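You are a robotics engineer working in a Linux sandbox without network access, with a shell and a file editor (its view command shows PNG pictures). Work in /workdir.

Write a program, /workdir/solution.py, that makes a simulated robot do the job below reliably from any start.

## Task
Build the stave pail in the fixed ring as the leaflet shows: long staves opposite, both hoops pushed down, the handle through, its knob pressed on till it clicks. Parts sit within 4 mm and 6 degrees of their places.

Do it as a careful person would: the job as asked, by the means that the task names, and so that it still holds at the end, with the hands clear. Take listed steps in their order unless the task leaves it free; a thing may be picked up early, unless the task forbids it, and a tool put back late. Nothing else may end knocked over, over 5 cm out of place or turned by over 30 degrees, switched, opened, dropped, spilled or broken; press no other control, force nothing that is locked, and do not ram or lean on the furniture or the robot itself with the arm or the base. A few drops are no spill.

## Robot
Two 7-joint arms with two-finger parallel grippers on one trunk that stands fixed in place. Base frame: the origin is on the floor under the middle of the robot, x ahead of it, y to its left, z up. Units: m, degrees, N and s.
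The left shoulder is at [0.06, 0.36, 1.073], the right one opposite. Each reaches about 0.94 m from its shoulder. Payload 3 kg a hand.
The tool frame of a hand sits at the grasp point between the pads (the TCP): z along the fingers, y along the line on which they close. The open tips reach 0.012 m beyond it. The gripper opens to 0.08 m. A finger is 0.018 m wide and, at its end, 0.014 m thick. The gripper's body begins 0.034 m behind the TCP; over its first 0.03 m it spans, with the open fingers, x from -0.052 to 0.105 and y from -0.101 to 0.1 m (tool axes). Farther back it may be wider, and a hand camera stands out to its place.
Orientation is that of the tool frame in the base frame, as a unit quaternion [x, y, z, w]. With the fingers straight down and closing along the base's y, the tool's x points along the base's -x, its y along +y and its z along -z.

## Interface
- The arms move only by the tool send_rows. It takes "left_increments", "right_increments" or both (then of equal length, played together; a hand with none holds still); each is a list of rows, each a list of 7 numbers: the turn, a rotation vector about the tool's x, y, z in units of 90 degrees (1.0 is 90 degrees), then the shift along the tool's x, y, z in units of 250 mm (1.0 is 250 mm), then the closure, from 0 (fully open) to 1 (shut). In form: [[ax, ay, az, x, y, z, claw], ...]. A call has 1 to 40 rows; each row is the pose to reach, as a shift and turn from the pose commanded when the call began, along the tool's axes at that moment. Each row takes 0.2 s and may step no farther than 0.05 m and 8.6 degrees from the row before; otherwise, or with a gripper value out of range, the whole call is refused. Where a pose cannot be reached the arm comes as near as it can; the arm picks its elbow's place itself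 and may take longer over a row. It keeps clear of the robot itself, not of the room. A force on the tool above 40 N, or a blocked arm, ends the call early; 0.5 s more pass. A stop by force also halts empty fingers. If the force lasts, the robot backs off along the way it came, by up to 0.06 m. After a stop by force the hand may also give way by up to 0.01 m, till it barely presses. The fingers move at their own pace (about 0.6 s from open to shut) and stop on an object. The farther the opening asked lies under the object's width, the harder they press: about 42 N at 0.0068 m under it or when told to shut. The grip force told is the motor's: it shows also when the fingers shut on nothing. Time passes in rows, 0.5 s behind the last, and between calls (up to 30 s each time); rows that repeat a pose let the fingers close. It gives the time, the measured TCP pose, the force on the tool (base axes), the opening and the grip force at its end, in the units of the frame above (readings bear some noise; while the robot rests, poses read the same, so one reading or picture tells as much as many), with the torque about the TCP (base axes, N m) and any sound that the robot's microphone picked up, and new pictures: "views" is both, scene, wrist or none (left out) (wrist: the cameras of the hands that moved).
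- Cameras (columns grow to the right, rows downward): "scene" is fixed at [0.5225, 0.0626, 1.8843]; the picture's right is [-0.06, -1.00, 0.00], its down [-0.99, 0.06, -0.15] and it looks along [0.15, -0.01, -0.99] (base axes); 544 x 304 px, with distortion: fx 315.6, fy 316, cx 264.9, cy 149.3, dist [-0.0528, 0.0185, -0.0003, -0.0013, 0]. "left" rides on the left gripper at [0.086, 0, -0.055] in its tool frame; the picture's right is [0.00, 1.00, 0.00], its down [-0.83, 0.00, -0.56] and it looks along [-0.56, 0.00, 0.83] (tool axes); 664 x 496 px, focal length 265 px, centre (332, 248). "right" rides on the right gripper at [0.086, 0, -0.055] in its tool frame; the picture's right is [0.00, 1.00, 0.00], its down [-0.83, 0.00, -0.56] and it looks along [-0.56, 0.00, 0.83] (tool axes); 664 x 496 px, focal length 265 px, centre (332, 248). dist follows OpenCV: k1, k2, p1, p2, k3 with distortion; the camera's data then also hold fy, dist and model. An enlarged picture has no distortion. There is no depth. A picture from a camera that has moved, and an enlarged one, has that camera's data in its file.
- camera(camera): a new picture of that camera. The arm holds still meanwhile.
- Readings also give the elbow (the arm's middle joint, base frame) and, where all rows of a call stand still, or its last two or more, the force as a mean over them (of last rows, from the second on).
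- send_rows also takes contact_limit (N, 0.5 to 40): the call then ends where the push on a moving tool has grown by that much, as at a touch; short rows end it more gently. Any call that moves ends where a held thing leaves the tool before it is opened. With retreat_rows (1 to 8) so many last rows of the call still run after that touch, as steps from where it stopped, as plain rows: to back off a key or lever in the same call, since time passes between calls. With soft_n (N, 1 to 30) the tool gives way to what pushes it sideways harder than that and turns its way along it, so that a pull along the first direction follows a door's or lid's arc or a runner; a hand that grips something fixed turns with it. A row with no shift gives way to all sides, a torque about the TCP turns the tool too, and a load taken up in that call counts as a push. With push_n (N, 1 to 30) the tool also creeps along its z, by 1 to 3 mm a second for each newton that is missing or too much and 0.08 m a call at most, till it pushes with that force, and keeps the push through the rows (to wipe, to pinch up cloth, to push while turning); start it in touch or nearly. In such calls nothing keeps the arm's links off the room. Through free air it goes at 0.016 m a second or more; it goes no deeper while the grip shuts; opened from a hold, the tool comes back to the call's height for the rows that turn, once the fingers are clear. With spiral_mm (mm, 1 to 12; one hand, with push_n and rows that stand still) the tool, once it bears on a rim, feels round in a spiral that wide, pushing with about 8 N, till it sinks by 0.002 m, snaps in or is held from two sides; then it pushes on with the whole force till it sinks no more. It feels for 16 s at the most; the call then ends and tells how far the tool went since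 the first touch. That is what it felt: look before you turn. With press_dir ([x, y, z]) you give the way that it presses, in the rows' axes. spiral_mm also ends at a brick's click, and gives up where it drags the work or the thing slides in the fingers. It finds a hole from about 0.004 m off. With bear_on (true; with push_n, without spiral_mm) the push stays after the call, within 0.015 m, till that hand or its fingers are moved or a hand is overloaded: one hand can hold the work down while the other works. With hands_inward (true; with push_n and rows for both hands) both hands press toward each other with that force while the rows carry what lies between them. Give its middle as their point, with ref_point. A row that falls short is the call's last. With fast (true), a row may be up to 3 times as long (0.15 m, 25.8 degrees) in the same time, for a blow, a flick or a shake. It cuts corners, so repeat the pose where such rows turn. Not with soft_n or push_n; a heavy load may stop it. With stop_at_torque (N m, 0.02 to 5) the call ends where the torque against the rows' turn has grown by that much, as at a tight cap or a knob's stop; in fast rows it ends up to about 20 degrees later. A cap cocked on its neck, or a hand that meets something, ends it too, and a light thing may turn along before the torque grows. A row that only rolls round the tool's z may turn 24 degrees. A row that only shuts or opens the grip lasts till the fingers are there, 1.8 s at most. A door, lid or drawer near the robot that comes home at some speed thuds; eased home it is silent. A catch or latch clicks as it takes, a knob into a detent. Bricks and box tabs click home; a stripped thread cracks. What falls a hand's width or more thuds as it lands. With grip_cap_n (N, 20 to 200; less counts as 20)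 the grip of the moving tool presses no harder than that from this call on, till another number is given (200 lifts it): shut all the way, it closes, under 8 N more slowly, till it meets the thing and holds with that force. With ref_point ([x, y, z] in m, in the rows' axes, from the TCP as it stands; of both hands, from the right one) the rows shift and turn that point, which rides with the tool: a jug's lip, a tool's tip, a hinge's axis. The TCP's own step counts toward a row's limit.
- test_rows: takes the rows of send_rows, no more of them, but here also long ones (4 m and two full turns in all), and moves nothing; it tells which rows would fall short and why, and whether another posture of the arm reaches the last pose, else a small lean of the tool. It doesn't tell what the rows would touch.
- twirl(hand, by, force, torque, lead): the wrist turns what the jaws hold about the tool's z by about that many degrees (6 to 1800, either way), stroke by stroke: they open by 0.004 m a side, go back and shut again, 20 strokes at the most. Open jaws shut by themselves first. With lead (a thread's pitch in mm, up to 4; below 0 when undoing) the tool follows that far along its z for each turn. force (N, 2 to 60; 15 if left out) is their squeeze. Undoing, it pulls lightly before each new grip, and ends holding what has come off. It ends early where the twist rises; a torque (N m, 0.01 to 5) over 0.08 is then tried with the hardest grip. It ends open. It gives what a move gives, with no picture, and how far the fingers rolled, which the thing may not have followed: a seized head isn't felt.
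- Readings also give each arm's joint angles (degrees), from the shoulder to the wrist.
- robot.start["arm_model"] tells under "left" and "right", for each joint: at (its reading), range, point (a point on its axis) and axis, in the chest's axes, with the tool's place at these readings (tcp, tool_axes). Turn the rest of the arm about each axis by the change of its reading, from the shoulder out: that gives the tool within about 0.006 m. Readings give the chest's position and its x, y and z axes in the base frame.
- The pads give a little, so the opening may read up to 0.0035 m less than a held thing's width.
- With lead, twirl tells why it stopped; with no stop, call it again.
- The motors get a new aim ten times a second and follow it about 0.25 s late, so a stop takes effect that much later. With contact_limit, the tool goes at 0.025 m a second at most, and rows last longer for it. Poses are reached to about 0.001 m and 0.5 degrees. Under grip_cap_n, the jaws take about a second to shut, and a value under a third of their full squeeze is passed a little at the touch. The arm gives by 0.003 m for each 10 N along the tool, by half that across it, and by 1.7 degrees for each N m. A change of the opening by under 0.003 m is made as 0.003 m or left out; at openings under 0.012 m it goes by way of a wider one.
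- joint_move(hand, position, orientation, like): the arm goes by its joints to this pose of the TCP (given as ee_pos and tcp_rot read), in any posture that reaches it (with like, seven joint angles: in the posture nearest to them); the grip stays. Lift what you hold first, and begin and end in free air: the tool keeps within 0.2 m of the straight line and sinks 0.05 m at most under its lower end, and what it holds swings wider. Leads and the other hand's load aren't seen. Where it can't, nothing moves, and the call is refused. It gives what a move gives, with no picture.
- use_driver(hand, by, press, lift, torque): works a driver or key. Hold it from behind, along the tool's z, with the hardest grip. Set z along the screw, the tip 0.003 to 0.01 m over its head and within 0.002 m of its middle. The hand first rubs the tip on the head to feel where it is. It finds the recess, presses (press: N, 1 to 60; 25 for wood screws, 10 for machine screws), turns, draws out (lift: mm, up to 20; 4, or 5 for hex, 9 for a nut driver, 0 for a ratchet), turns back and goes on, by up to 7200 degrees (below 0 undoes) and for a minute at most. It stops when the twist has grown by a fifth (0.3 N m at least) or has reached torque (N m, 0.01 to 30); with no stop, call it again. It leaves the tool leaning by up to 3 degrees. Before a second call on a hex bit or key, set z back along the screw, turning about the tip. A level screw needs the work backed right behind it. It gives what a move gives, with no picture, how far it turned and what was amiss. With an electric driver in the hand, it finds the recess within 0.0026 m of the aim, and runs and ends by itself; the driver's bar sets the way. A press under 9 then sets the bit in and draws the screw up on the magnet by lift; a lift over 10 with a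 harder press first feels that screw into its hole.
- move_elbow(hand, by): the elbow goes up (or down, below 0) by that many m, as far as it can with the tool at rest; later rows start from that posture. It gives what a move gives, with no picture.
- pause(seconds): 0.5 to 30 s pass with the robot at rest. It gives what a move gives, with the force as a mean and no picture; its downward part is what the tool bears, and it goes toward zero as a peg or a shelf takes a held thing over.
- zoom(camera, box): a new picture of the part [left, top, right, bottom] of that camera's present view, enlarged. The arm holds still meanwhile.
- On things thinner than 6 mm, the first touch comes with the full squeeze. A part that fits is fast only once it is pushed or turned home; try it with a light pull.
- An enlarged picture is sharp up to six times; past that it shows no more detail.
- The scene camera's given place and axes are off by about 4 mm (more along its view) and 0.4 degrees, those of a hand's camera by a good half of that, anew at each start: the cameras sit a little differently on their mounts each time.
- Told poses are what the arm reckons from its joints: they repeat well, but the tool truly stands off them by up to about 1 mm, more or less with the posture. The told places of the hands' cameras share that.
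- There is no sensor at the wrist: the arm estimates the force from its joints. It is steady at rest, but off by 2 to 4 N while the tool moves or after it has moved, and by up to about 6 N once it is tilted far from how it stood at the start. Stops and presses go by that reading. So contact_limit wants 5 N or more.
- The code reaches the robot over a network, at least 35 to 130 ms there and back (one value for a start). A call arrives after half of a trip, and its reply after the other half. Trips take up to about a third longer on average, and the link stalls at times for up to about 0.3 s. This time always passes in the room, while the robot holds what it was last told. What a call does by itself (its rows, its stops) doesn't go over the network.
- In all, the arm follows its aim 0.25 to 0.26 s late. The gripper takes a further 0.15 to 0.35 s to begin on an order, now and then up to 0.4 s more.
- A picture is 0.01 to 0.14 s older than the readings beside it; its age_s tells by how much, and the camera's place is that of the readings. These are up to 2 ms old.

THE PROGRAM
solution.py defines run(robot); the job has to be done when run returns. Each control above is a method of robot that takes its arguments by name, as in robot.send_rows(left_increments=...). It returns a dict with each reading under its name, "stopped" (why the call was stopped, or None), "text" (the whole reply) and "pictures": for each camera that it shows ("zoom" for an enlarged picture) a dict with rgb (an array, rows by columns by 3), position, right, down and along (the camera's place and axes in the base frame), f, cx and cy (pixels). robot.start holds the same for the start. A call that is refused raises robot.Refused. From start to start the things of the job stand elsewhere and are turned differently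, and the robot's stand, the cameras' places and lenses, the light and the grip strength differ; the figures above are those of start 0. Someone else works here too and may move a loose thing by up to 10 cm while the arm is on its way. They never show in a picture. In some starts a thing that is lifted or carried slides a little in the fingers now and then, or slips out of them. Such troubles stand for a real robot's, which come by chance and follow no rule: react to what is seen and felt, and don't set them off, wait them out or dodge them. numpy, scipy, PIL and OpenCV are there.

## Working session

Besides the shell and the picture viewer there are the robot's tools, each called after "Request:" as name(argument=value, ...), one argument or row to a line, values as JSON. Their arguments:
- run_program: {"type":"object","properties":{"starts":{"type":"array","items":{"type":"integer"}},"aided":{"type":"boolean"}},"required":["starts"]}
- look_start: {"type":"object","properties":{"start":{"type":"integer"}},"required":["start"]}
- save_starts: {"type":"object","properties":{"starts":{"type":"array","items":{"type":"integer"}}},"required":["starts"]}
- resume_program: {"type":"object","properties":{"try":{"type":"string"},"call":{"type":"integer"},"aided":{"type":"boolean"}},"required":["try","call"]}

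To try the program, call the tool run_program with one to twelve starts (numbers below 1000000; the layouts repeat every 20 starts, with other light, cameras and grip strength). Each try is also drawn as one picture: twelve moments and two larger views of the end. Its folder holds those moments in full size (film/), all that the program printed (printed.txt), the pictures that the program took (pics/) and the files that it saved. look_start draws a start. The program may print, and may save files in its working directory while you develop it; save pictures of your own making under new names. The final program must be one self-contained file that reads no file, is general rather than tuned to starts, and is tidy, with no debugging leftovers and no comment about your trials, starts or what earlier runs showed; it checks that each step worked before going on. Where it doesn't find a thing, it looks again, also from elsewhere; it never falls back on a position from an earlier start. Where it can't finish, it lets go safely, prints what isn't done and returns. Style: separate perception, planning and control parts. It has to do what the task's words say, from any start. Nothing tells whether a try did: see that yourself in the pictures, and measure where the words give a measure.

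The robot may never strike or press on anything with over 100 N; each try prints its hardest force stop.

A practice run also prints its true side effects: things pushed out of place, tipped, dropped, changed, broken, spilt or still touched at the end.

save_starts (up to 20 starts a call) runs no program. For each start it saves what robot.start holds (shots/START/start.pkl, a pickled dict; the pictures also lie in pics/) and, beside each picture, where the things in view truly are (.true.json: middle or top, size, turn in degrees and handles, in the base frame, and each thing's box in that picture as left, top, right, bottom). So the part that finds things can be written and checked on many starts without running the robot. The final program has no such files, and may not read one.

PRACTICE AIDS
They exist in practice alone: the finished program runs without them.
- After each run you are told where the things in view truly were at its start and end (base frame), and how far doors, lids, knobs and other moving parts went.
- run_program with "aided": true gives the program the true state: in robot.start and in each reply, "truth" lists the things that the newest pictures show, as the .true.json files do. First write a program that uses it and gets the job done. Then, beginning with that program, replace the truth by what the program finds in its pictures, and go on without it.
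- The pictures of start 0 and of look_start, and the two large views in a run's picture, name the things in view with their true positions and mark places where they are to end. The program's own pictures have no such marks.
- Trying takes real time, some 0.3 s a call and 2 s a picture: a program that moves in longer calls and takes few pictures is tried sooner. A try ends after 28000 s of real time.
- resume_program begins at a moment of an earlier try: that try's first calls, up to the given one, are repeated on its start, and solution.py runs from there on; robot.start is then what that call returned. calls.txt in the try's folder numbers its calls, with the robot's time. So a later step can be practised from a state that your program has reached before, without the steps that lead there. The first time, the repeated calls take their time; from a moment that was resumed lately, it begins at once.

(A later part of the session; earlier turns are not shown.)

```bash
cd /workdir; cat dev/src/31_finding.py dev/src/40_routes.py
```

```text
# ======================================================================================
# Perception: finding the parts
# ======================================================================================

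WORK_AREA = np.array([(0.5, -0.5), (1.1, 0.7)])
TABLE_HEIGHTS = np.arange(0.64, 0.86, 0.015)
MAP_CELL = 0.002
LEAST_SUPPORT, GOOD_SUPPORT = 0.35, 0.75


def work_area_points(height):
    low, high = WORK_AREA
    xs, ys = (np.arange(a, b, MAP_CELL) for a, b in zip(low, high))
    return grid(xs, ys, [height]).reshape(len(xs), len(ys), 3)


def measure_table_tint(view):
    """The colour that most of the work area has."""
    points = work_area_points(TABLE_HEIGHTS.mean())[::8, ::8].reshape(-1, 3)
    tints = sampled(view.tint(), view.project(points[view.shows(points)])[0][None])[0]
    neighbours = (np.linalg.norm(tints[:, None] - tints[::10], axis=2) < 0.08).sum(axis=0)
    return np.median(tints[np.linalg.norm(tints - tints[::10][neighbours.argmax()], axis=1) < 0.15], axis=0)


def footprints(view, table_tint, variants, count=3, known=()):
    """The places where one of the variants would cover the table as the view shows it covered.

    The variants are bodies with their middles over the origin. The best comes first, and what
    lies in or behind known bodies is left out.
    """
    foreground, maps, found = view.foreground(table_tint), {}, []
    for body in variants:
        height = round(body.middle[2], 3)
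        if height not in maps:
            points = work_area_points(height)
            maps[height] = points, sampled(foreground - 0.3, view.project(points)[0])
        points, cover = maps[height]
        steps = span(body.shape.radius + 0.014, MAP_CELL)
        distances = body.distance(grid(steps, steps, [height])).reshape(len(steps), -1)
        inside, around = distances < 0.0008, (distances > 0.004) & (distances < 0.012)
        scores = cv2.filter2D(cover, -1, (inside / inside.sum() - around / around.sum()).astype(np.float32),
                              borderType=cv2.BORDER_CONSTANT)
        peaks = (scores == cv2.dilate(scores, np.ones((11, 11)))) & (scores > 0.12)
        found += [(score, Body(body.shape, shifted(body.pose, point * [1, 1, 0])))
                  for score, point in zip(scores[peaks], points[peaks])]
    best = []
    for _, body in sorted(found, key=lambda item: -item[0]):
        if (all(np.linalg.norm((body.middle - other.middle)[:2]) > 0.03 for other in best)
                and all(body.distance(other.cloud).min() > -0.004 for other in known)
                and view.shows(body.middle[None], known)[0]):
            best.append(body)
            if len(best) == count:
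                break
    return best


def centred(shape, axes, height, over=(0, 0)):
    """The shape, so turned, with its middle at that height over a place."""
    return Body(shape, pose(np.r_[over[:2], height] - axes @ shape.middle, axes))


def best_fit(views, variants, shifts, step, slack, others=(), pivot=None, tries=2):
    """The best supported body among the shifted variants, fitted, and its support."""
    rough = []
    for body in variants:
        scores = search(views, body, shifts, step, others)
        rough.append((scores.max(), Body(body.shape, shifted(body.pose, shifts[scores.argmax()]))))
    fitted = [fit(views, body, slack, others, pivot, reach=1.2 * step)
              for _, body in sorted(rough, key=lambda item: -item[0])[:tries]]
    return max(((body, support(views, body, others)) for body in fitted), key=lambda item: item[1])


def level_shifts(reach, step):
    return grid(span(reach, step), span(reach, step), [0])


def upright_pail(matrix):
    """The pail's frame, turned by whole staves so that its x points most nearly ahead."""
    return pose(matrix[:3, 3], turn(Z, wrapped(azimuth(matrix[:3, 0]), period=STAVE_SPAN)))


def find_pail(view, table_tint):
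    """The pail's frame from one wide view, or None."""
    discs = [centred(RING_DISC, np.eye(3), height - RING_FOOT) for height in TABLE_HEIGHTS]
    for disc in footprints(view, table_tint, discs):
        ray = unit(disc.middle - view.pose[:3, 3])
        shifts = (level_shifts(0.009, 0.003)[:, None] + span(0.04, 0.008)[:, None] * ray).reshape(-1, 3)
        turned = [Body(BOTTOM, disc.pose @ pose(axes=turn(Z, yaw))) for yaw in np.arange(0, STAVE_SPAN, 4)]
        bottom, _ = best_fit([view], turned, shifts, 0.003, [0.01, 0.01, 0.02, 0, 0, 3], tries=4)
        ring = Body(RING, bottom.pose)
        if support([view], bottom, [ring]) > 0.5 and support([view], ring, [bottom]) > 0.35:
            return upright_pail(bottom.pose)
    return None


def calibrate(views, pail):
    """The pail's frame and the camera's correction, from views of the bottom from all round."""
    def pairs_at(change):
        correction, frame_now = twisted(np.eye(4), change[6:12]), twisted(pail, change[:6])
        return [(view, Body(BOTTOM, view.pose @ inverse(view.pose @ correction) @ shifted(frame_now, own)))
                for view, own in zip(views, change[12:].reshape(-1, 3))]

    slack = ([0.008] * 3 + [0, 0, 0.04] + [0.002, 0.002, 0.004] + [0.005] * 3 + [0.0004] * 3 * len(views))
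    change = align(pairs_at, slack, [Body(RING, pail)], 0.008)
    if np.median([support([view], body, [Body(RING, body.pose)]) for view, body in pairs_at(change)]) < 0.6:
        raise Trouble("the views of the bottom do not agree")
    return twisted(pail, change[:6]), twisted(np.eye(4), change[6:12])


def find_rack(view, table_tint, pail):
    """The rack from one wide view, or None."""
    height = pail[2, 3] + RING_FOOT + RACK_HEIGHT / 2
    boxes = [centred(RACK, turn(Z, yaw), height) for yaw in range(-45, 45, 5)]
    return next(iter(footprints(view, table_tint, boxes, 1, [Body(RING, pail), Body(BOTTOM, pail)])), None)


def paleness(views, stave, shifts):
    """How pale the views show a short stave's top, for each shift of it: 0 to 1."""
    top = outward(stave.pose, grid([mid_wall(SHORT_HEIGHT)], span(0.012, 0.006), [SHORT_HEIGHT]))
    return np.mean([sampled(view.lab[..., 0], view.project(top + shifts[:, None])[0]).min(axis=1)
                    for view in views], axis=0) / 100


def find_racked_staves(views, rack):
    """The ten staves, which all face one way, as views from above show them."""
    tiles = level_shifts(0.12, 0.06) + rack.pose[:3, 3] * [1, 1, 0]
    shifts = level_shifts(0.03, 0.002)
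    places = (tiles[:, None] + shifts).reshape(-1, 3)

    def peaks(shape, yaw, count, others):
        stave = centred(shape, turn(Z, yaw), rack.pose[2, 3] + RACK_FLOOR + shape.middle[2])
        all_but_the_tops = Body(RACK, shifted(rack.pose, (2 * shape.middle[2] - 0.07) * Z))
        scores = np.concatenate([search(views, stave, tile + shifts, 0.002, [all_but_the_tops, *others], 60)
                                 for tile in tiles])
        if shape is SHORT_STAVE:
            scores += paleness(views, stave, places)
        found, total = list(others), 0.0
        while len(found) < len(others) + count:
            for other in found:
                scores[np.linalg.norm((places - other.middle)[:, :2], axis=1) < 0.04] = -1
            found.append(Body(shape, shifted(stave.pose, places[scores.argmax()])))
            total += scores.max()
        return total, yaw, found

    _, yaw, shorts = max((peaks(SHORT_STAVE, azimuth(rack.pose[:3, 0]) + way, STAVE_COUNT - 2, [])
                          for way in (0, 90, 180, 270)), key=lambda option: option[0])
    staves = peaks(LONG_STAVE, yaw, 2, shorts)[2]
    for stave in staves:
        others = [rack, *all_but(staves, stave)]
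        stave.pose = fit(views, stave, [0.003, 0.003, 0.0003, 0, 0, 2], others).pose
        if support(views, stave, others) < LEAST_SUPPORT:
            raise Trouble("the staves in the rack cannot all be made out")
    return staves


def leaning(place, lean, sway=0.0, shift=(0, 0, 0)):
    """A stave's pose, leaning outward and swaying sideways about its foot by so many degrees."""
    return twisted(place, np.r_[shift, np.radians([sway, lean, 0])], FOOT)


def stance(stave, place):
    """The stave's lean and sway in degrees, and the shift of its foot, as against a place."""
    relative = inverse(place) @ stave.pose
    up = relative[:3, 2]
    return (math.degrees(math.atan2(up[0], up[2])), math.degrees(math.atan2(-up[1], up[2])),
            outward(relative, FOOT) - FOOT)


def slid_to(stave, seen):
    """The upright stave's pose, moved along its row in the rack to where it was seen."""
    return shifted(stave.pose, stance(seen, stave.pose)[2][1] * stave.pose[:3, 1])


def refind_racked(views, shape, place, others, reach):
    """A stave within reach of its place in the rack, where it may slide and lean; or None."""
    variants = [Body(shape, leaning(place, lean)) for lean in np.arange(-14, 12, 1.0)]
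    shifts = span(reach, 0.002)[:, None] * place[:3, 1]
    stave, share = best_fit(views, variants, shifts, 0.002, [0.0007, 0.003, 0.0005, 0.3, 2, 2], others, FOOT)
    return stave if share > LEAST_SUPPORT else None


def refind_seated(views, stave, place, others):
    """A stave at its place in the ring, even if it leans or stands high; or None."""
    variants = [Body(stave.shape, leaning(place, lean, sway))
                for lean in np.arange(-18, 18.1, 1.0) for sway in (-2, 0, 2)]
    shifts = grid([0], span(0.004, 0.002), [0, 0.004, 0.008, 0.012, 0.016]) @ place[:3, :3].T
    slack = [0.001, 0.002, 0.001, 0.7, 2, 1.5]
    expected = fit(views, stave, slack, others, FOOT)
    share = support(views, expected, others)
    if share < GOOD_SUPPORT:
        other, other_share = best_fit(views, variants, shifts, 0.002, slack, others, FOOT, 4)
        if other_share > share + 0.05:
            expected, share = other, other_share
    return expected if share > LEAST_SUPPORT else None


def refind_held(views, tool, load, others):
    """The held body's pose in the tool frame, after it may have slid between the pads; or None."""
    def slid(change):
        return Body(load.shape, twisted(tool, change) @ load.pose)

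    def refined(start):
        slack = np.r_[0.002, 0.0005, 0.003, np.radians([1, 2, 1.5])]
        body = slid(start + align(lambda change: [(view, slid(start + change)) for view in views],
                                  slack, others, 0.003))
        return support(views, body, others), body

    shifts = grid(span(0.008, 0.002), span(0.002, 0.001), span(0.012, 0.002))
    rough = []
    for swing in np.radians(span(12, 1.5)):
        scores = search(views, slid(np.r_[0, 0, 0, 0, swing, 0]), shifts @ tool[:3, :3].T, 0.002, others)
        rough.append((scores.max(), np.r_[shifts[scores.argmax()], 0, swing, 0]))
    share, body = refined(np.zeros(6))
    for _, start in sorted(rough, key=lambda item: -item[0])[:3]:
        other_share, other_body = refined(start)
        if other_share > share + 0.04:
            share, body = other_share, other_body
    return Body(load.shape, inverse(tool) @ body.pose) if share > LEAST_SUPPORT else None


def resting_poses(shape, table_height):
    """The ways in which a loose part may rest on the table, each with its middle over the origin."""
    def on_its_side(step, heights):
        return [centred(shape, frame(way, np.cross(way, Z)), table_height + height)
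                for way in (turn(Z, yaw) @ X for yaw in range(0, 360, step)) for height in heights]

    if shape is HANDLE:
        return on_its_side(5, (0.009, REST_HEIGHT))
    upright = [centred(shape, np.eye(3), table_height + shape.middle[2])]
    return upright + on_its_side(20, (HEAD_RADIUS,)) if shape is KNOB else upright


def refind_resting(views, variants, near, reach, others):
    """The variant that rests within reach of a place, fitted; or None."""
    rough = []
    for variant in variants:
        body = centred(variant.shape, variant.pose[:3, :3], variant.middle[2], near)
        shifts = level_shifts(reach, 0.002)
        scores = search(views, body, shifts, 0.003, others)
        rough.append((scores.max(), Body(body.shape, shifted(body.pose, shifts[scores.argmax()]))))
    fitted = []
    for _, body in sorted(rough, key=lambda item: -item[0])[:5]:
        upward = np.abs(body.pose[2, :3])
        slack = np.r_[0.003 - 0.002 * upward, 1.0 + 5.0 * upward] * [1, 1, 1, 1, 1, 0]
        body = fit(views, body, slack, others, reach=0.004)
        fitted.append((support(views, body, others), body))
    share, body = max(fitted, key=lambda item: item[0])
    return body if share > LEAST_SUPPORT + 0.1 else None


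def clutter(view, table_tint):
    """A function that tells how much of the table is covered at the given points, from 0 to 1."""
    foreground = view.foreground(table_tint)
    return lambda points: sampled(foreground, view.project(points)[0][None]).mean()


def refind_hoop(views, shape, pail, others):
    """A hoop round the pail, even if it has stuck on its way down; or None."""
    seat = hoop_seat(shape, pail)
    tilts = [np.eye(3)] + [turn(turn(Z, yaw) @ X, tilt) for tilt in (3, 6, 10) for yaw in range(0, 360, 30)]
    variants = [Body(shape, seat @ pose(axes=tilt)) for tilt in tilts]
    shifts = grid([0], [0], np.arange(0, LONG_HEIGHT - shape.ledge, 0.002))
    slack = [0.0015, 0.0015, 0.002, 2, 2, 0]
    seated = fit(views, Body(shape, seat), slack, others)
    share = support(views, seated, others)
    hoop, other_share = best_fit(views, variants, shifts, 0.002, slack, others, tries=4)
    if other_share < share + 0.08:
        hoop, other_share = seated, share
    return hoop if other_share > LEAST_SUPPORT else None


def register(view, landmarks, others):
    """Shifts the view's camera so that it sees the landmarks where they are known to stand.

    Returns that shift.
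    """
    def pairs_at(shift):
        return [(view, Body(body.shape, shifted(body.pose, shift))) for body in landmarks]

    shift = align(pairs_at, [0.001] * 3, others, 0.004)
    view.pose = shifted(view.pose, -shift)
    return shift


# ======================================================================================
# Planning: what an arm can reach, and its ways through free air
# ======================================================================================

DOWN = frame(-Z, Y)


def poses_of(coordinates):
    """Tool poses from rows of (x, y, z, tilt about x, tilt about y, yaw from DOWN)."""
    coordinates = np.atleast_2d(coordinates)
    tilts = Rotation.from_rotvec(coordinates[:, 3:] * [1, 1, 0])
    yaws = Rotation.from_rotvec(coordinates[:, 3:] * [0, 0, 1])
    poses = np.tile(np.eye(4), (len(coordinates), 1, 1))
    poses[:, :3, :3] = (tilts * yaws).as_matrix() @ DOWN
    poses[:, :3, 3] = coordinates[:, :3]
    return poses


def effort(first, second):
    """The length of a way between coordinates, with turns counted in."""
    return np.linalg.norm((second - first) * [1, 1, 1, 0.25, 0.25, 0.2], axis=-1)


class Kinematics:
    """One arm's reach with its elbow up. Its twist is the hand's turn on the wrist, in degrees."""

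    def __init__(self, model, chest):
        points = outward(chest, model["point"])
        axes = np.array(model["axis"]) @ chest[:3, :3].T
        self.first_tool = chest @ pose(model["tcp"], frame(*np.array(model["tool_axes"])[[2, 1]]))
        self.shoulder = points[0]
        self.upper_arm = np.linalg.norm(points[3] - points[0])
        self.forearm = np.linalg.norm(points[4] - points[3])
        self.crook = math.acos(abs(unit(points[4] - points[3]) @ unit(axes[4])))
        wrist = inward(self.first_tool, points[5])
        self.behind, self.aside = -wrist[2], math.hypot(*wrist[:2])
        self.sense = -np.sign(axes[6] @ self.first_tool[:3, 2])
        self.twist_zero = azimuth(wrist) - self.sense * model["at"][6]
        self.twist_range = np.sort(self.twist_at(np.array(model["range"][6])))

    def twist_at(self, last_joint):
        return self.twist_zero + self.sense * last_joint

    def spare(self, tools):
        """How much farther the arm could stretch."""
        way = tools[..., :3, 3] - self.shoulder
        along = dot(way, tools[..., :3, 2])
        across = np.sqrt(np.maximum(dot(way, way) - along ** 2, 0))
        return self.upper_arm + self.forearm - np.hypot(along - self.behind, across - self.aside)

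    def _posture(self, tools):
        """The way from the hand's stem to the wrist, and the forearm's direction."""
        z = tools[..., :3, 2]
        stem = tools[..., :3, 3] - self.behind * z - self.shoulder
        forearm = unit(stem)
        for _ in range(3):
            side = -unit(forearm - z * dot(forearm, z)[..., None])
            wrist = stem + self.aside * side
            length = np.linalg.norm(wrist, axis=-1)
            cosine = (self.forearm ** 2 + length ** 2 - self.upper_arm ** 2) / (2 * self.forearm * length)
            dip = (np.arccos(np.clip(cosine, -1, 1)) + self.crook)[..., None]
            ahead = unit(wrist)
            forearm = ahead * np.cos(dip) - unit(Z - ahead * ahead[..., 2:]) * np.sin(dip)
        return side, forearm

    def wrist_angles(self, tools):
        """The twist, the bend between forearm and hand, and that bend's roll from downward."""
        side, forearm = self._posture(tools)
        z = tools[..., :3, 2]
        twist = np.degrees(np.arctan2(dot(side, tools[..., :3, 1]), dot(side, tools[..., :3, 0])))
        roll = angle(np.cross(forearm, z), np.cross(forearm, -Z))
        return wrapped(twist, self.twist_range.mean()), angle(forearm, z), roll

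    def wrist_distance(self, tool, points):
        """How far each point is from the wrist, which bulges out on one side."""
        side, forearm = self._posture(tool)
        wrist = tool[:3, 3] - self.behind * tool[:3, 2] + self.aside * side
        bulge = wrist + WRIST_BULGE * unit(np.cross(tool[:3, 2], forearm))
        return np.linalg.norm(points[:, None] - [wrist, bulge], axis=2).min(axis=1) - WRIST_RADIUS

    def gaps(self, tools, opening, points):
        """How near the hand or its wrist comes to each point, on its way through the poses."""
        gaps = np.full(len(points), 1.0)
        for tool in tools:
            near = (np.abs(inward(tool, points) - [0.03, 0, -0.14]) < [0.11, 0.13, 0.18]).all(axis=1)
            gaps[near] = np.minimum(gaps[near], hand_distance(tool, opening, points[near]))
            gaps = np.minimum(gaps, self.wrist_distance(tool, points))
        return gaps

    def twist_room(self, tools):
        """Degrees left to the end of the twist, with what a swing of the elbow adds."""
        twist = self.wrist_angles(tools)[0]
        swing = np.interp(self.spare(tools), [0.0, 0.03], [-4.0, 10.0])
        return np.minimum(twist - self.twist_range[0], self.twist_range[1] - twist) + swing

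    def ease(self, tools):
        """Above zero where the arm is neither stretched, twisted to its end nor straight at the wrist."""
        _, bend, roll = self.wrist_angles(tools)
        return np.min([(self.spare(tools) - 0.002) / 0.002, self.twist_room(tools) / 3,
                       (bend - 20) / 20, (130 - roll) / 20], axis=0)

    def coordinates(self, tool, twist=None):
        """The inverse of poses_of, with the yaw counted the way that the wrist can go."""
        tilt = unit(np.cross(-Z, tool[:3, 2])) * math.radians(angle(-Z, tool[:3, 2]))
        yaw = azimuth((rotation(-tilt) @ tool[:3, :3] @ DOWN.T)[:, 0])
        leaning = [np.r_[tool[:3, 3], share * tilt[:2], math.radians(yaw)] for share in np.linspace(0, 1, 8)]
        twists = self.wrist_angles(poses_of(leaning))[0]
        by_tilt = wrapped(np.diff(twists)).sum()
        upright = (twists[-1] if twist is None else twist) - by_tilt
        yaw = wrapped(yaw, upright + azimuth(tool[:3, 3] - self.shoulder))
        return np.r_[tool[:3, 3], tilt[:2], math.radians(yaw)]


class Relief:
    """The heights of all that stands above a floor, grown by a clearance."""

    CELL, CORNER, CELLS = 0.004, np.array([0.0, -1.0]), (400, 500)

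    def __init__(self, floor, points, clearance=0.012):
        heights = np.full(self.CELLS, floor, np.float32)
        np.maximum.at(heights, self._cells(points), points[:, 2])
        size = 2 * round(clearance / self.CELL) + 1
        disc = cv2.getStructuringElement(cv2.MORPH_ELLIPSE, (size, size))
        self.heights = cv2.dilate(heights, disc) + 0.008

    def _cells(self, points):
        cells = np.rint((points[..., :2] - self.CORNER) / self.CELL).astype(int)
        cells = np.clip(cells, 0, np.array(self.CELLS) - 1)
        return cells[..., 0], cells[..., 1]

    def clears(self, tools, cloud):
        """Whether a cloud that rides on the tool stays above everything, for each pose."""
        points = cloud @ np.swapaxes(tools[..., :3, :3], -1, -2) + tools[..., None, :3, 3]
        return (points[..., 2] > self.heights[self._cells(points)]).all(axis=-1)


class Router:
    """Finds ways and viewpoints for a hand with all that it carries."""

    def __init__(self, kinematics, relief, cloud):
        self.kinematics, self.relief, self.cloud = kinematics, relief, cloud
        self.random = np.random.default_rng(0)

    def admits(self, tools):
        return (self.kinematics.ease(tools) > 0) & self.relief.clears(tools, self.cloud)

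    def _is_open(self, start, goal):
        count = max(2, math.ceil(effort(start, goal) / 0.012))
        tools = poses_of(np.linspace(start, goal, count + 1))
        ease, twists = self.kinematics.ease(tools), self.kinematics.wrist_angles(tools)[0]
        return (ease.min() >= min(0, ease[0], ease[-1]) and np.abs(np.diff(twists)).max() < 30
                and self.relief.clears(tools[1:-1], self.cloud).all())

    def _corners(self, start, goal):
        if self._is_open(start, goal):
            return []
        lifted = grid([0], [0], np.arange(0.02, 0.25, 0.02), [0], [0], [0])
        for spread in (0.5, 1.0, 2.0):
            shares = np.repeat(self.random.choice([0, 0, 0.25, 0.5, 0.75, 1, 1], (900, 2)), 3, axis=1)
            noise = self.random.normal(size=(900, 6)) * [0.05, 0.05, 0.05, 0.15, 0.15, 0.3]
            vias = start + shares * (goal - start) + spread * (noise + [0, 0, 0.04, 0, 0, 0])
            vias = vias[self.admits(poses_of(vias))]
            vias = vias[np.argsort(effort(start, vias) + effort(vias, goal))][:200]
            vias = sorted([*vias, *(via for via in np.r_[start + lifted, goal + lifted]
                                    if self.admits(poses_of(via))[0])],
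                          key=lambda via: effort(start, via) + effort(via, goal))
            firsts, lasts = [], []
            for via in vias:
                from_start, to_goal = self._is_open(start, via), self._is_open(via, goal)
                if from_start and to_goal:
                    return [via]
                firsts += [via] * int(from_start)
                lasts += [via] * int(to_goal)
            pairs = sorted(itertools.product(firsts[:25], lasts[:25]),
                           key=lambda p: effort(start, p[0]) + effort(*p) + effort(p[1], goal))
            for pair in pairs[:250]:
                if self._is_open(*pair):
                    return list(pair)
        raise NoWay("there is no free way for the hand")

    def route(self, start, twist, goal):
        """The poses of a free way, spaced as rows."""
        ends = [self.kinematics.coordinates(start, twist), self.kinematics.coordinates(goal)]
        corners = [ends[0], *self._corners(*ends), ends[1]]
        poses = []
        for first, second in zip(corners, corners[1:]):
            way = second - first
            count = math.ceil(max(np.linalg.norm(way[:3]) / 0.04,
                                  (np.linalg.norm(way[3:5]) + abs(way[5])) / math.radians(8), 1))
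            poses += list(poses_of(np.linspace(first, second, count + 1)[1:]))
        return poses

    def viewpoint(self, mount, target, direction, distance, twist, level=None):
        """The free tool pose that comes nearest to the wish.

        The camera is to stand at that distance and in that direction from the target, with the
        direction `level`, if one is given, running across its picture.
        """
        count = 6000
        directions = unit(unit(direction) + self.random.normal(size=(count, 3))
                          * self.random.choice([0.03, 0.15, 0.4], (count, 1)))
        distances = distance * np.exp(self.random.choice([-0.15, 0, 0, 0.15, 0.3, 0.5], count))
        sides = unit(np.cross(directions, self.random.normal(size=(count, 3))))
        cameras = np.tile(np.eye(4), (count, 1, 1))
        cameras[:, :3, :3] = np.stack([np.cross(directions, sides), sides, -directions], axis=-1)
        cameras[:, :3, 3] = target + directions * distances[:, None]
        tools = cameras @ inverse(mount)
        twists, bends, rolls = self.kinematics.wrist_angles(tools)
        costs = ((angle(directions, direction) / 15) ** 2 + (np.log(distances / distance) / 0.25) ** 2
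                 + ((twists - twist) / 50) ** 2)
        if level is not None:
            costs += (wrapped(angle(cameras[:, :3, 0], level), period=180) / 8) ** 2
        easy = ((self.kinematics.spare(tools) > 0.008) & (self.kinematics.twist_room(tools) > 20)
                & (bends > 35) & (bends < 140) & (rolls < 70))
        for tool in tools[easy][np.argsort(costs[easy])]:
            if self.relief.clears(shifted(tool, -0.01 * Z), self.cloud):
                return tool
        raise NoWay("the camera cannot get a look at it")
```

```bash
cd /workdir; cat dev/src/41_staves.py dev/src/42_loose.py dev/src/60_control.py
```

```text
# ======================================================================================
# Planning: grips on the staves, and their ways into the ring
# ======================================================================================

GROOVE_AIM = 0.0008
FACE_OPENING, EDGE_OPENING, LET_GO_OPENING, NUDGE_OPENING = 0.028, 0.072, 0.018, 0.024
LOOSE_EDGE_OPENING = 0.052


def face_grip(side, slant=0.0, offset=0.0, depth=0.012):
    """The tool in a short stave's frame, with the pads on its faces and the tips so deep."""
    height = SHORT_HEIGHT - depth + FINGERTIP
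    return pose([mid_wall(height), offset, height], frame(turn(STAVE_OUT, slant) @ -STAVE_UP, side * STAVE_OUT))


def edge_grip(side, slant):
    """The tool in a long stave's frame, with the pads on its edges beside the hole."""
    return pose([mid_wall(HOLE_HEIGHT) + 0.001, 0, HOLE_HEIGHT + 0.003],
                frame(turn(Y, slant) @ -STAVE_UP, side * Y))


def shortfall(values, wanted):
    return np.maximum(wanted - np.asarray(values), 0)


class Surroundings:
    """The bodies round a stave's place, for measuring the gaps to them point by point."""

    def __init__(self, bodies, place):
        middle = outward(place, SHORT_STAVE.middle)
        self.neighbours = [(body, body.cloud) for body in bodies
                           if np.linalg.norm((body.middle - middle)[:2]) < 0.06]
        cloud = np.concatenate([np.zeros((0, 3)), *(body.cloud for body in bodies)])
        self.tops = cloud[cloud[:, 2] > place[2, 3] + LEDGES[1]]

    def hand_gaps(self, tool, opening):
        return hand_distance(tool, opening, self.tops)

    def gaps(self, stave):
        own = stave.cloud
        return np.concatenate([[1.0], *(np.r_[body.distance(own), stave.distance(cloud)]
                                        for body, cloud in self.neighbours)])


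@dataclass
class Seating:
    """A way to bring a stave home: the grip, and how the stave stands when it is let go."""
    cost: float
    grip: np.ndarray
    lean: float = 0.0
    sway: float = 0.0
    rise: float = 0.002


def strain(kinematics, tool):
    """How far a pose is from being reached with ease, as a length."""
    return (shortfall(kinematics.spare(tool), 0.005)
            + 0.0003 * shortfall(kinematics.twist_room(tool), 3.0))


def plan_long_seating(kinematics, source, place, racked, seated):
    """The least slanted grip that reaches both the stave in the rack and its place."""
    def seating(side, slant):
        grip = edge_grip(side, slant)
        cost = 1e-4 * slant
        for end, surroundings in ((source, racked), (place, seated)):
            tools = np.array([shifted(end, rise * Z) @ grip for rise in (0, 0.06)])
            way_in = [backed(tools[0], distance) for distance in np.arange(0, 0.1, 0.02)]
            cost += (shortfall(kinematics.spare(tools), 0.012).sum() + 10 * strain(kinematics, tools).sum()
                     + 0.02 * shortfall(kinematics.ease(tools), 0).sum()
                     + shortfall(kinematics.gaps(way_in, EDGE_OPENING, surroundings.tops), 0.018).sum())
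        return Seating(cost, grip)

    return min((seating(side, slant) for side in (-1, 1) for slant in range(0, 80, 2)),
               key=lambda option: option.cost)


def plan_short_seating(kinematics, source, place, seated):
    """The grip, and the least lean at letting go, that keep the hand clear and within reach."""
    def unpack(side, values):
        lean, sway, slant, offset, rise, depth = values
        return Seating(0.0, face_grip(side, slant, offset / 1000, depth / 1000), lean, sway, rise / 1000)

    def faults(values, side):
        plan = unpack(side, values)
        stave = Body(SHORT_STAVE, leaning(place, plan.lean, plan.sway, plan.rise * Z))
        tool = stave.pose @ plan.grip
        return np.r_[500 * shortfall(seated.hand_gaps(tool, LET_GO_OPENING), 0.007),
                     1000 * shortfall(seated.gaps(stave), 0.0002),
                     10000 * strain(kinematics, tool),
                     10000 * strain(kinematics, shifted(source, 0.06 * Z) @ plan.grip),
                     (values - [0, 0, 0, 0, 3, 13]) * [0.35, 0.5, 0.07, 0.1, 0.2, 0.6]]

    options = []
    for side, lean, slant in itertools.product((-1, 1), (0, -8), (-15, 0, 15)):
        start = np.array([lean, 0, slant, 0, 6.0, 12.0])
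        if np.linalg.norm(faults(start, side)) < 300:
            result = least_squares(faults, start, args=(side,), max_nfev=30, x_scale=[1, 1, 3, 3, 2, 2],
                                   bounds=([-12, -8, -30, -12, 3, 10], [5, 8, 30, 12, 9, 13]))
            options.append(unpack(side, result.x))
            options[-1].cost = result.cost
    return min(options, key=lambda option: option.cost, default=Seating(math.inf, np.eye(4)))


def plan_descent(router, load, place, plan, seated):
    """The held stave's poses from free air down to where it is let go."""
    grip = inverse(load.pose)

    def stave_at(values, rise):
        out, aside, lean, sway = values
        return Body(load.shape, leaning(place, lean, sway, (out / 1000, aside / 1000, rise)))

    def faults(values, rise, below):
        stave = stave_at(values, rise)
        tool = stave.pose @ grip
        wanted = np.interp(rise, [0.012, 0.03, 0.06], [0.0002, 0.002, 0.005])
        in_groove = np.interp(rise, [0.016, 0.03], [20, 0.03])
        aim = np.interp(rise, [0.003, 0.01], [0, 1000 * GROOVE_AIM])
        return np.r_[500 * shortfall(seated.hand_gaps(tool, LET_GO_OPENING), 0.007),
                     np.interp(rise, [0.01, 0.03], [1000, 400]) * shortfall(seated.gaps(stave), wanted),
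                     10000 * strain(router.kinematics, tool),
                     (values - below) * [0.15, 0.15, 0.25, 0.25],
                     (values[:2] - [aim, 0]) * in_groove, 0.05 * values[2:]]

    values, staves = np.array([0, 0, plan.lean, plan.sway]), []
    for rise in np.r_[np.arange(plan.rise, 0.036, 0.008), np.arange(0.045, 0.26, 0.015)]:
        values = least_squares(faults, values, args=(rise, values), max_nfev=25, x_scale=[2, 2, 1, 1]).x
        stave = stave_at(values, rise)
        tool = stave.pose @ grip
        if (router.kinematics.spare(tool) < 0.002 or seated.gaps(stave).min() < -0.003
                or seated.hand_gaps(tool, LET_GO_OPENING).min(initial=1.0) < -0.001):
            break
        staves.append(stave.pose)
        if rise > 0.04 and router.relief.clears(shifted(tool, -0.003 * Z), router.cloud):
            return staves[::-1]
    raise Trouble("as it is held, there is no way down to the stave's place")


def plan_nudge(kinematics, stave, place, axes, seated):
    """The cost of the tool pose at which a fingertip has pushed a leaning stave upright, and that pose.

    The fingers straddle the stave's top, with the tool's axes near to the given ones.
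    """
    way = -np.sign(stance(stave, place)[0])
    side = -way * np.sign(axes[:, 1] @ place[:3, 0])
    height = 2 * stave.shape.middle[2] - 0.007
    radius = inner_radius(height) - 0.002 if way > 0 else outer_radius(height) + 0.002

    def tool_at(values):
        turned = rotation(np.radians(values[:3])) @ axes
        corners = np.array([[x, side * NUDGE_OPENING / 2, FINGERTIP] for x in (-0.009, 0.009)]) @ turned.T
        foremost = abs((corners[0] - corners[1]) @ place[:3, 0]) / 2
        return pose(outward(place, [radius - way * foremost, values[3] / 1000, height]) - corners.mean(axis=0),
                    turned)

    def faults(values):
        tool = tool_at(values)
        return 1000 * np.r_[0.4 * shortfall(seated.hand_gaps(tool, NUDGE_OPENING), 0.007),
                            10 * strain(kinematics, tool), values * [7e-5, 7e-5, 7e-5, 1e-4]]

    best = min((least_squares(faults, [0, 0, yaw, 0], max_nfev=25, bounds=([-23, -23, -26, -12], [23, 23, 26, 12]))
                for yaw in (-17, 0, 17)), key=lambda result: result.cost)
    return best.cost, tool_at(best.x)


# ======================================================================================
# Planning: fingertip touches, and grips on the hoops, the handle and the knob
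# ======================================================================================

HOOP_OPENING, ROUND_OPENING = 0.024, 0.04
GUARD_RETREAT = 0.009


@dataclass
class Option:
    """A pose to choose from, and what speaks against it."""
    cost: float
    pose: np.ndarray


def awkwardness(kinematics, tools, opening, obstacles):
    """How hard a row of poses is to reach and how near the hand comes to obstacles, as a length."""
    tools = np.array(tools)
    return (shortfall(kinematics.spare(tools), 0.015).sum() + 10 * strain(kinematics, tools).sum()
            + 0.02 * shortfall(kinematics.ease(tools), 0.5).sum()
            + 10 * np.linalg.norm(shortfall(kinematics.gaps(tools, opening, obstacles), 0.015) ** 2))


def finger_corners(tool, opening):
    return outward(tool, np.concatenate([grid(*box.T) for box in finger_boxes(opening)]))


def plan_guard(kinematics, place, obstacles):
    """The pose at which the shut fingertips touch the inner face of a long stave at its place."""
    tips = finger_corners(np.eye(4), 0.0)
    tips = tips[tips[:, 2] > 0]
    stave = outward(place, LONG_STAVE.cloud)
    obstacles = obstacles[np.linalg.norm(obstacles - outward(place, LONG_HEIGHT * Z), axis=1) < 0.35]
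    options = []
    for height, bearing, dip, roll in itertools.product((0.14, 0.178), range(-70, 71, 10), range(30, 61, 5),
                                                        range(0, 360, 15)):
        axes = turn(Z, bearing) @ turn(Y, 90 + dip) @ turn(Z, roll)
        spot = np.array([inner_radius(height), 0, height])
        tool = place @ pose(spot - max(tips @ axes.T, key=lambda tip: tip @ STAVE_OUT), axes)
        aloof = shifted(tool, -GUARD_RETREAT * place[:3, 0])
        tools = np.array([tool, aloof, backed(aloof, 0.03), backed(aloof, 0.06)])
        if (kinematics.ease(tools).min() > 0.3 and kinematics.spare(tools).min() > 0.006
                and hand_distance(tool, 0.0, stave).min() > -0.0005):
            far = stave[np.linalg.norm(stave - outward(place, spot), axis=1) > 0.04]
            gap = kinematics.gaps(tools, 0.0, np.concatenate([obstacles, far])).min()
            options.append(Option(1e-5 * abs(bearing) - min(gap, 0.025), tool))
    best = min(options, key=lambda option: option.cost, default=Option(math.inf, None))
    if best.cost > -0.005:
        raise Trouble("the other hand cannot reach the stave")
    return best.pose


def hoop_grips(hoop):
    """Tool poses with the pads on the hoop's wall."""
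    shape = hoop.shape
    for bearing, side, slant in itertools.product(range(0, 360, 10), (-1, 1), range(-24, 25, 6)):
        radial = turn(Z, bearing) @ X
        axes = frame(turn(radial, slant) @ -Z, side * radial)
        tips = shape.wall_radius * radial + 0.4 * shape.height * Z
        yield Option(3e-4 * abs(slant), hoop.pose @ pose(tips - FINGERTIP * axes[:, 2], axes))


def round_grips(body, table_height):
    """Tool poses with the pads on the knob or on the handle's head, and none ahead of its front."""
    front, best_slant = (ROD_LENGTH, 45) if body.shape is HANDLE else (0.001, 0)
    axis = body.pose[:3, 2]
    bearings = range(0, 360, 10) if axis[2] > 0.7 else (azimuth(axis) - 90, azimuth(axis) + 90)
    hand = hand_cloud(ROUND_OPENING)
    for bearing, slant in itertools.product(bearings, range(-50, 51, 5)):
        across = turn(Z, bearing) @ X
        tool = pose(outward(body.pose, (front + 0.008) * Z), frame(turn(across, slant) @ -Z, across))
        ahead = front + 0.002 - inward(body.pose, finger_corners(tool, ROUND_OPENING))[:, 2].min()
        tool = shifted(tool, max(ahead, 0) * axis)
        sunk = table_height + 0.003 - outward(tool, hand)[:, 2].min()
        if tool[:3, 2] @ axis < 0.05 and sunk < 0.008:
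            facing_away = body.shape is HANDLE and tool[2, 0] < 0
            yield Option(2e-4 * abs(abs(slant) - best_slant) + 0.01 * facing_away,
                         shifted(tool, max(sunk, 0) * Z))


def plan_transfer(kinematics, body, grips, goals, opening, obstacles, covered):
    """The grip, in the body's frame, that suits it both where it rests and at one of its goals."""
    def at_source(grip):
        tips = finger_corners(grip.pose, opening)
        tips = tips[tips[:, 2] < tips[:, 2].min() + 0.012] * [1, 1, 0] + body.middle * Z
        return (grip.cost + 0.02 * covered(tips)
                + awkwardness(kinematics, [grip.pose, shifted(grip.pose, 0.06 * Z)], opening, obstacles))

    grips = [grip for grip in grips if kinematics.spare(grip.pose) > 0.003]
    options = []
    for cost, grip in sorted(((at_source(grip), grip) for grip in grips), key=lambda item: item[0])[:12]:
        own = inverse(body.pose) @ grip.pose
        options.append(Option(cost + plan_goal(kinematics, grip.pose, own, goals, opening, obstacles).cost, own))
    if not options:
        raise Trouble("it lies out of reach")
    return min(options, key=lambda option: option.cost).pose


def plan_goal(kinematics, tool, grip, goals, opening, obstacles):
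    """The easiest goal for a body that the tool holds. A goal is a row of poses, by which the body arrives."""
    twist = kinematics.wrist_angles(tool)[0]

    def cost(tools):
        camera_below = max(-tools[-1][2, 0], 0)
        return (1e-5 * abs(kinematics.wrist_angles(tools[0])[0] - twist) + 0.005 * camera_below
                + awkwardness(kinematics, tools, opening, obstacles))

    return min((Option(cost(goal @ grip), goal) for goal in goals if kinematics.spare(goal @ grip).min() > 0),
               key=lambda option: option.cost, default=Option(math.inf, None))


def centre_of_tops(staves, pail):
    """The pail's frame, shifted to the middle of the circle on which the short staves end."""
    top = [outer_radius(SHORT_HEIGHT), 0, SHORT_HEIGHT]
    tops = inward(pail, [outward(stave.pose, top) for stave in staves])[:, :2]
    a, b, _ = np.linalg.lstsq(np.column_stack([2 * tops, np.ones(len(tops))]), dot(tops, tops), rcond=None)[0]
    return pail @ pose((a, b, 0))


def hoop_goals(shape, centre):
    """A hoop's poses above the long staves, and round the tops of the short ones."""
    heights = (LONG_HEIGHT + 0.025, SHORT_HEIGHT - 0.4 * shape.height + 0.005)
    return np.array([[centre @ pose(height * Z, turn(Z, yaw)) for height in heights]
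                     for yaw in range(0, 360, 10)])


def rolled_goals(origin, axis, run_up):
    """Poses with their z along an axis, first drawn back along it and then at the origin, in every roll."""
    level = frame(axis, np.cross(axis, Z))
    return np.array([[pose(origin + back * axis, level @ turn(Z, roll)) for back in (run_up, 0)]
                     for roll in range(-180, 180, 10)])


def plan_hoop_push(kinematics, shape, pail, bearings, obstacles):
    """The pose at which the shut fingertips touch the rim of a hoop that is all the way down.

    The first of the bearings round the pail is the one most wanted.
    """
    top = shape.ledge + shape.height
    wall = outer_radius(top, LEDGES.index(shape.ledge) + 1) + 0.0015
    overhang = shape.wall_radius + 0.0011 - wall
    above = obstacles[inward(pail, obstacles)[:, 2] > top + 0.02]
    options = []
    for bearing, side, tilt in itertools.product(bearings, (-1, 1), range(10, 46, 5)):
        axes = frame(turn(Y, tilt) @ -Z, side * Y)
        edge = np.array([wall, 0, top + overhang * math.tan(math.radians(tilt))])
        tips = edge + 0.009 * (turn(Y, tilt) @ X)
        tool = pail @ pose(axes=turn(Z, bearing)) @ pose(tips - FINGERTIP * axes[:, 2], axes)
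        if kinematics.spare(tool) > 0.005 and hand_distance(tool, 0.0, above).min() > 0.0035:
            options.append(Option(1e-4 * (abs(bearing - bearings[0]) + tilt)
                                  + awkwardness(kinematics, [tool, backed(tool, 0.04)], 0.0, above), tool))
    if not options:
        raise Trouble("the hoop cannot be reached with a fingertip")
    return min(options, key=lambda option: option.cost).pose


# ======================================================================================
# Control: one arm with its gripper and camera
# ======================================================================================

class Arm:
    """Drives one arm. `load` is the body that it holds, posed in the tool frame, and `source` is
    the tool's pose when it took that body.

    `bias` and `correction` make up for the errors in the told poses of the arm and its camera.
    """

    def __init__(self, robot, name):
        self.robot, self.name = robot, name
        start = robot.start
        chest = pose(start["chest position"], np.array(start["chest axes"]).T)
        self.kinematics = Kinematics(start["arm_model"][name], chest)
        picture = start["pictures"][name]
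        self.mount = inverse(self.kinematics.first_tool) @ camera_pose(picture)
        self.focal, self.centre = picture["f"], np.array([picture["cx"], picture["cy"]])
        self.picture_size = np.array(picture["rgb"].shape[1::-1])
        self.bias, self.correction = np.zeros(3), np.eye(4)
        self.load = self.source = None
        self.opening = FULL_OPENING
        self.read(start)

    def read(self, reply):
        name = self.name
        self.tool = pose(reply[f"{name}_ee_pos"] + self.bias,
                         Rotation.from_quat(reply[f"{name}_tcp_rot"]).as_matrix())
        self.width = reply[f"{name}_gripper_width"]
        self.joints = np.array(reply[f"{name}_joint angles"])

    @property
    def twist(self):
        return self.kinematics.twist_at(self.joints[6])

    @property
    def camera(self):
        return self.tool @ self.mount @ self.correction

    def cloud(self):
        """Points on the hand and on its load, in the tool frame."""
        hand = hand_cloud(max(self.opening, self.width))
        return np.concatenate([hand, self.load.cloud]) if self.load else hand

    def held(self):
        return Body(self.load.shape, self.tool @ self.load.pose)

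    def holding(self, load_pose):
        """The tool pose that brings the load to a pose."""
        return load_pose @ inverse(self.load.pose)

    def rows(self, poses):
        steps = [inverse(self.tool) @ goal for goal in poses]
        return [[*(Rotation.from_matrix(step[:3, :3]).as_rotvec() / (math.pi / 2)).tolist(),
                 *(step[:3, 3] / 0.25).tolist(), float(1 - self.opening / FULL_OPENING)]
                for step in steps]

    def _send(self, poses, **options):
        reply = self.robot.send_rows(**{f"{self.name}_increments": self.rows(poses)}, **options)
        self.read(reply)
        if "left the tool" in (reply["stopped"] or ""):
            self.load = None
            raise Slipped("it slipped out of the fingers")
        if "out of reach" in reply["text"] and apart(self.tool, poses[-1])[0] > 0.003:
            raise Trouble(f"the {self.name} arm fell short")
        return reply

    def _calls(self, poses):
        """Cuts a way into calls, each of which begins where the tool then stands."""
        while poses:
            distance, swing = apart(self.tool, poses[0])
            if distance > 0.048 or swing > 8.4:
                poses = line(self.tool, poses[0], 0.04) + poses[1:]
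            count = next((k for k, goal in enumerate(poses) if k == 40 or apart(self.tool, goal)[1] > 150),
                         len(poses))
            yield poses[:count]
            poses = poses[count:]

    def follow(self, poses, opening=None):
        """Goes through the poses, where nothing should be met."""
        if opening is not None:
            self.opening = opening
        for part in self._calls(list(poses)):
            stop = self._send(part)["stopped"]
            if stop:
                raise Trouble(f"the {self.name} arm was stopped: {stop}")

    def feel(self, poses, limit=7.0):
        """Goes through the poses till something is touched, and tells whether it was."""
        return any(self._send(part, contact_limit=limit)["stopped"] for part in self._calls(list(poses)))

    def move(self, goal, step=0.015, opening=None):
        self.follow(line(self.tool, goal, step), opening)

    def settle(self, goal):
        """Takes out what is left of the error after a longer move."""
        for _ in range(3):
            distance, swing = apart(self.tool, goal)
            if distance < 0.0003 and swing < 0.2:
                return
            self.follow(line(self.tool, goal, 0.015) + [goal])

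    def grip(self, opening):
        """Works the fingers with the tool at rest."""
        self.follow([self.tool] * 3, opening)

    def look(self, around=None):
        """A view from the hand's camera; enlarged, if there are points that it should frame."""
        if around is None:
            picture = self.robot.camera(camera=self.name)["pictures"][self.name]
        else:
            points = inward(self.camera, around)
            pixels = self.centre + self.focal * points[:, :2] / np.maximum(points[:, 2:], 0.02)
            low, high = pixels.min(axis=0), pixels.max(axis=0)
            share = np.clip(np.max((high - low + 16) / self.picture_size), 1 / 6, 1)
            size = share * self.picture_size
            corner = np.clip((low + high - size) / 2, 0, self.picture_size - size)
            box = np.rint(np.r_[corner, corner + size]).astype(int).tolist()
            picture = self.robot.zoom(camera=self.name, box=box)["pictures"]["zoom"]
        camera = shifted(camera_pose(picture), self.bias) @ self.correction
        return View(picture, camera, Body(finger_shape(self.width), self.tool))

    def calibrate(self, bias, correction):
        self.tool = shifted(self.tool, bias - self.bias)
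        self.kinematics.shoulder = self.kinematics.shoulder + bias - self.bias
        self.bias, self.correction = bias, correction

    def relax(self):
        """Brings an elbow that has wandered back up; the tool has to be in free air."""
        if abs(self.joints[2]) > 15:
            upright = self.joints * [0.5, 1, 0, 1, 0, 1, 1]
            self.read(self.robot.joint_move(
                hand=self.name, position=(self.tool[:3, 3] - self.bias).tolist(), like=upright.tolist(),
                orientation=Rotation.from_matrix(self.tool[:3, :3]).as_quat().tolist()))


def shift_together(robot, shifts):
    """Shifts both hands at once, each by its own small vector, and returns the robot's reply."""
    reply = robot.send_rows(**{f"{arm.name}_increments": arm.rows([shifted(arm.tool, shift)] * 2)
                               for arm, shift in shifts.items()})
    for arm in shifts:
        arm.read(reply)
    return reply
```

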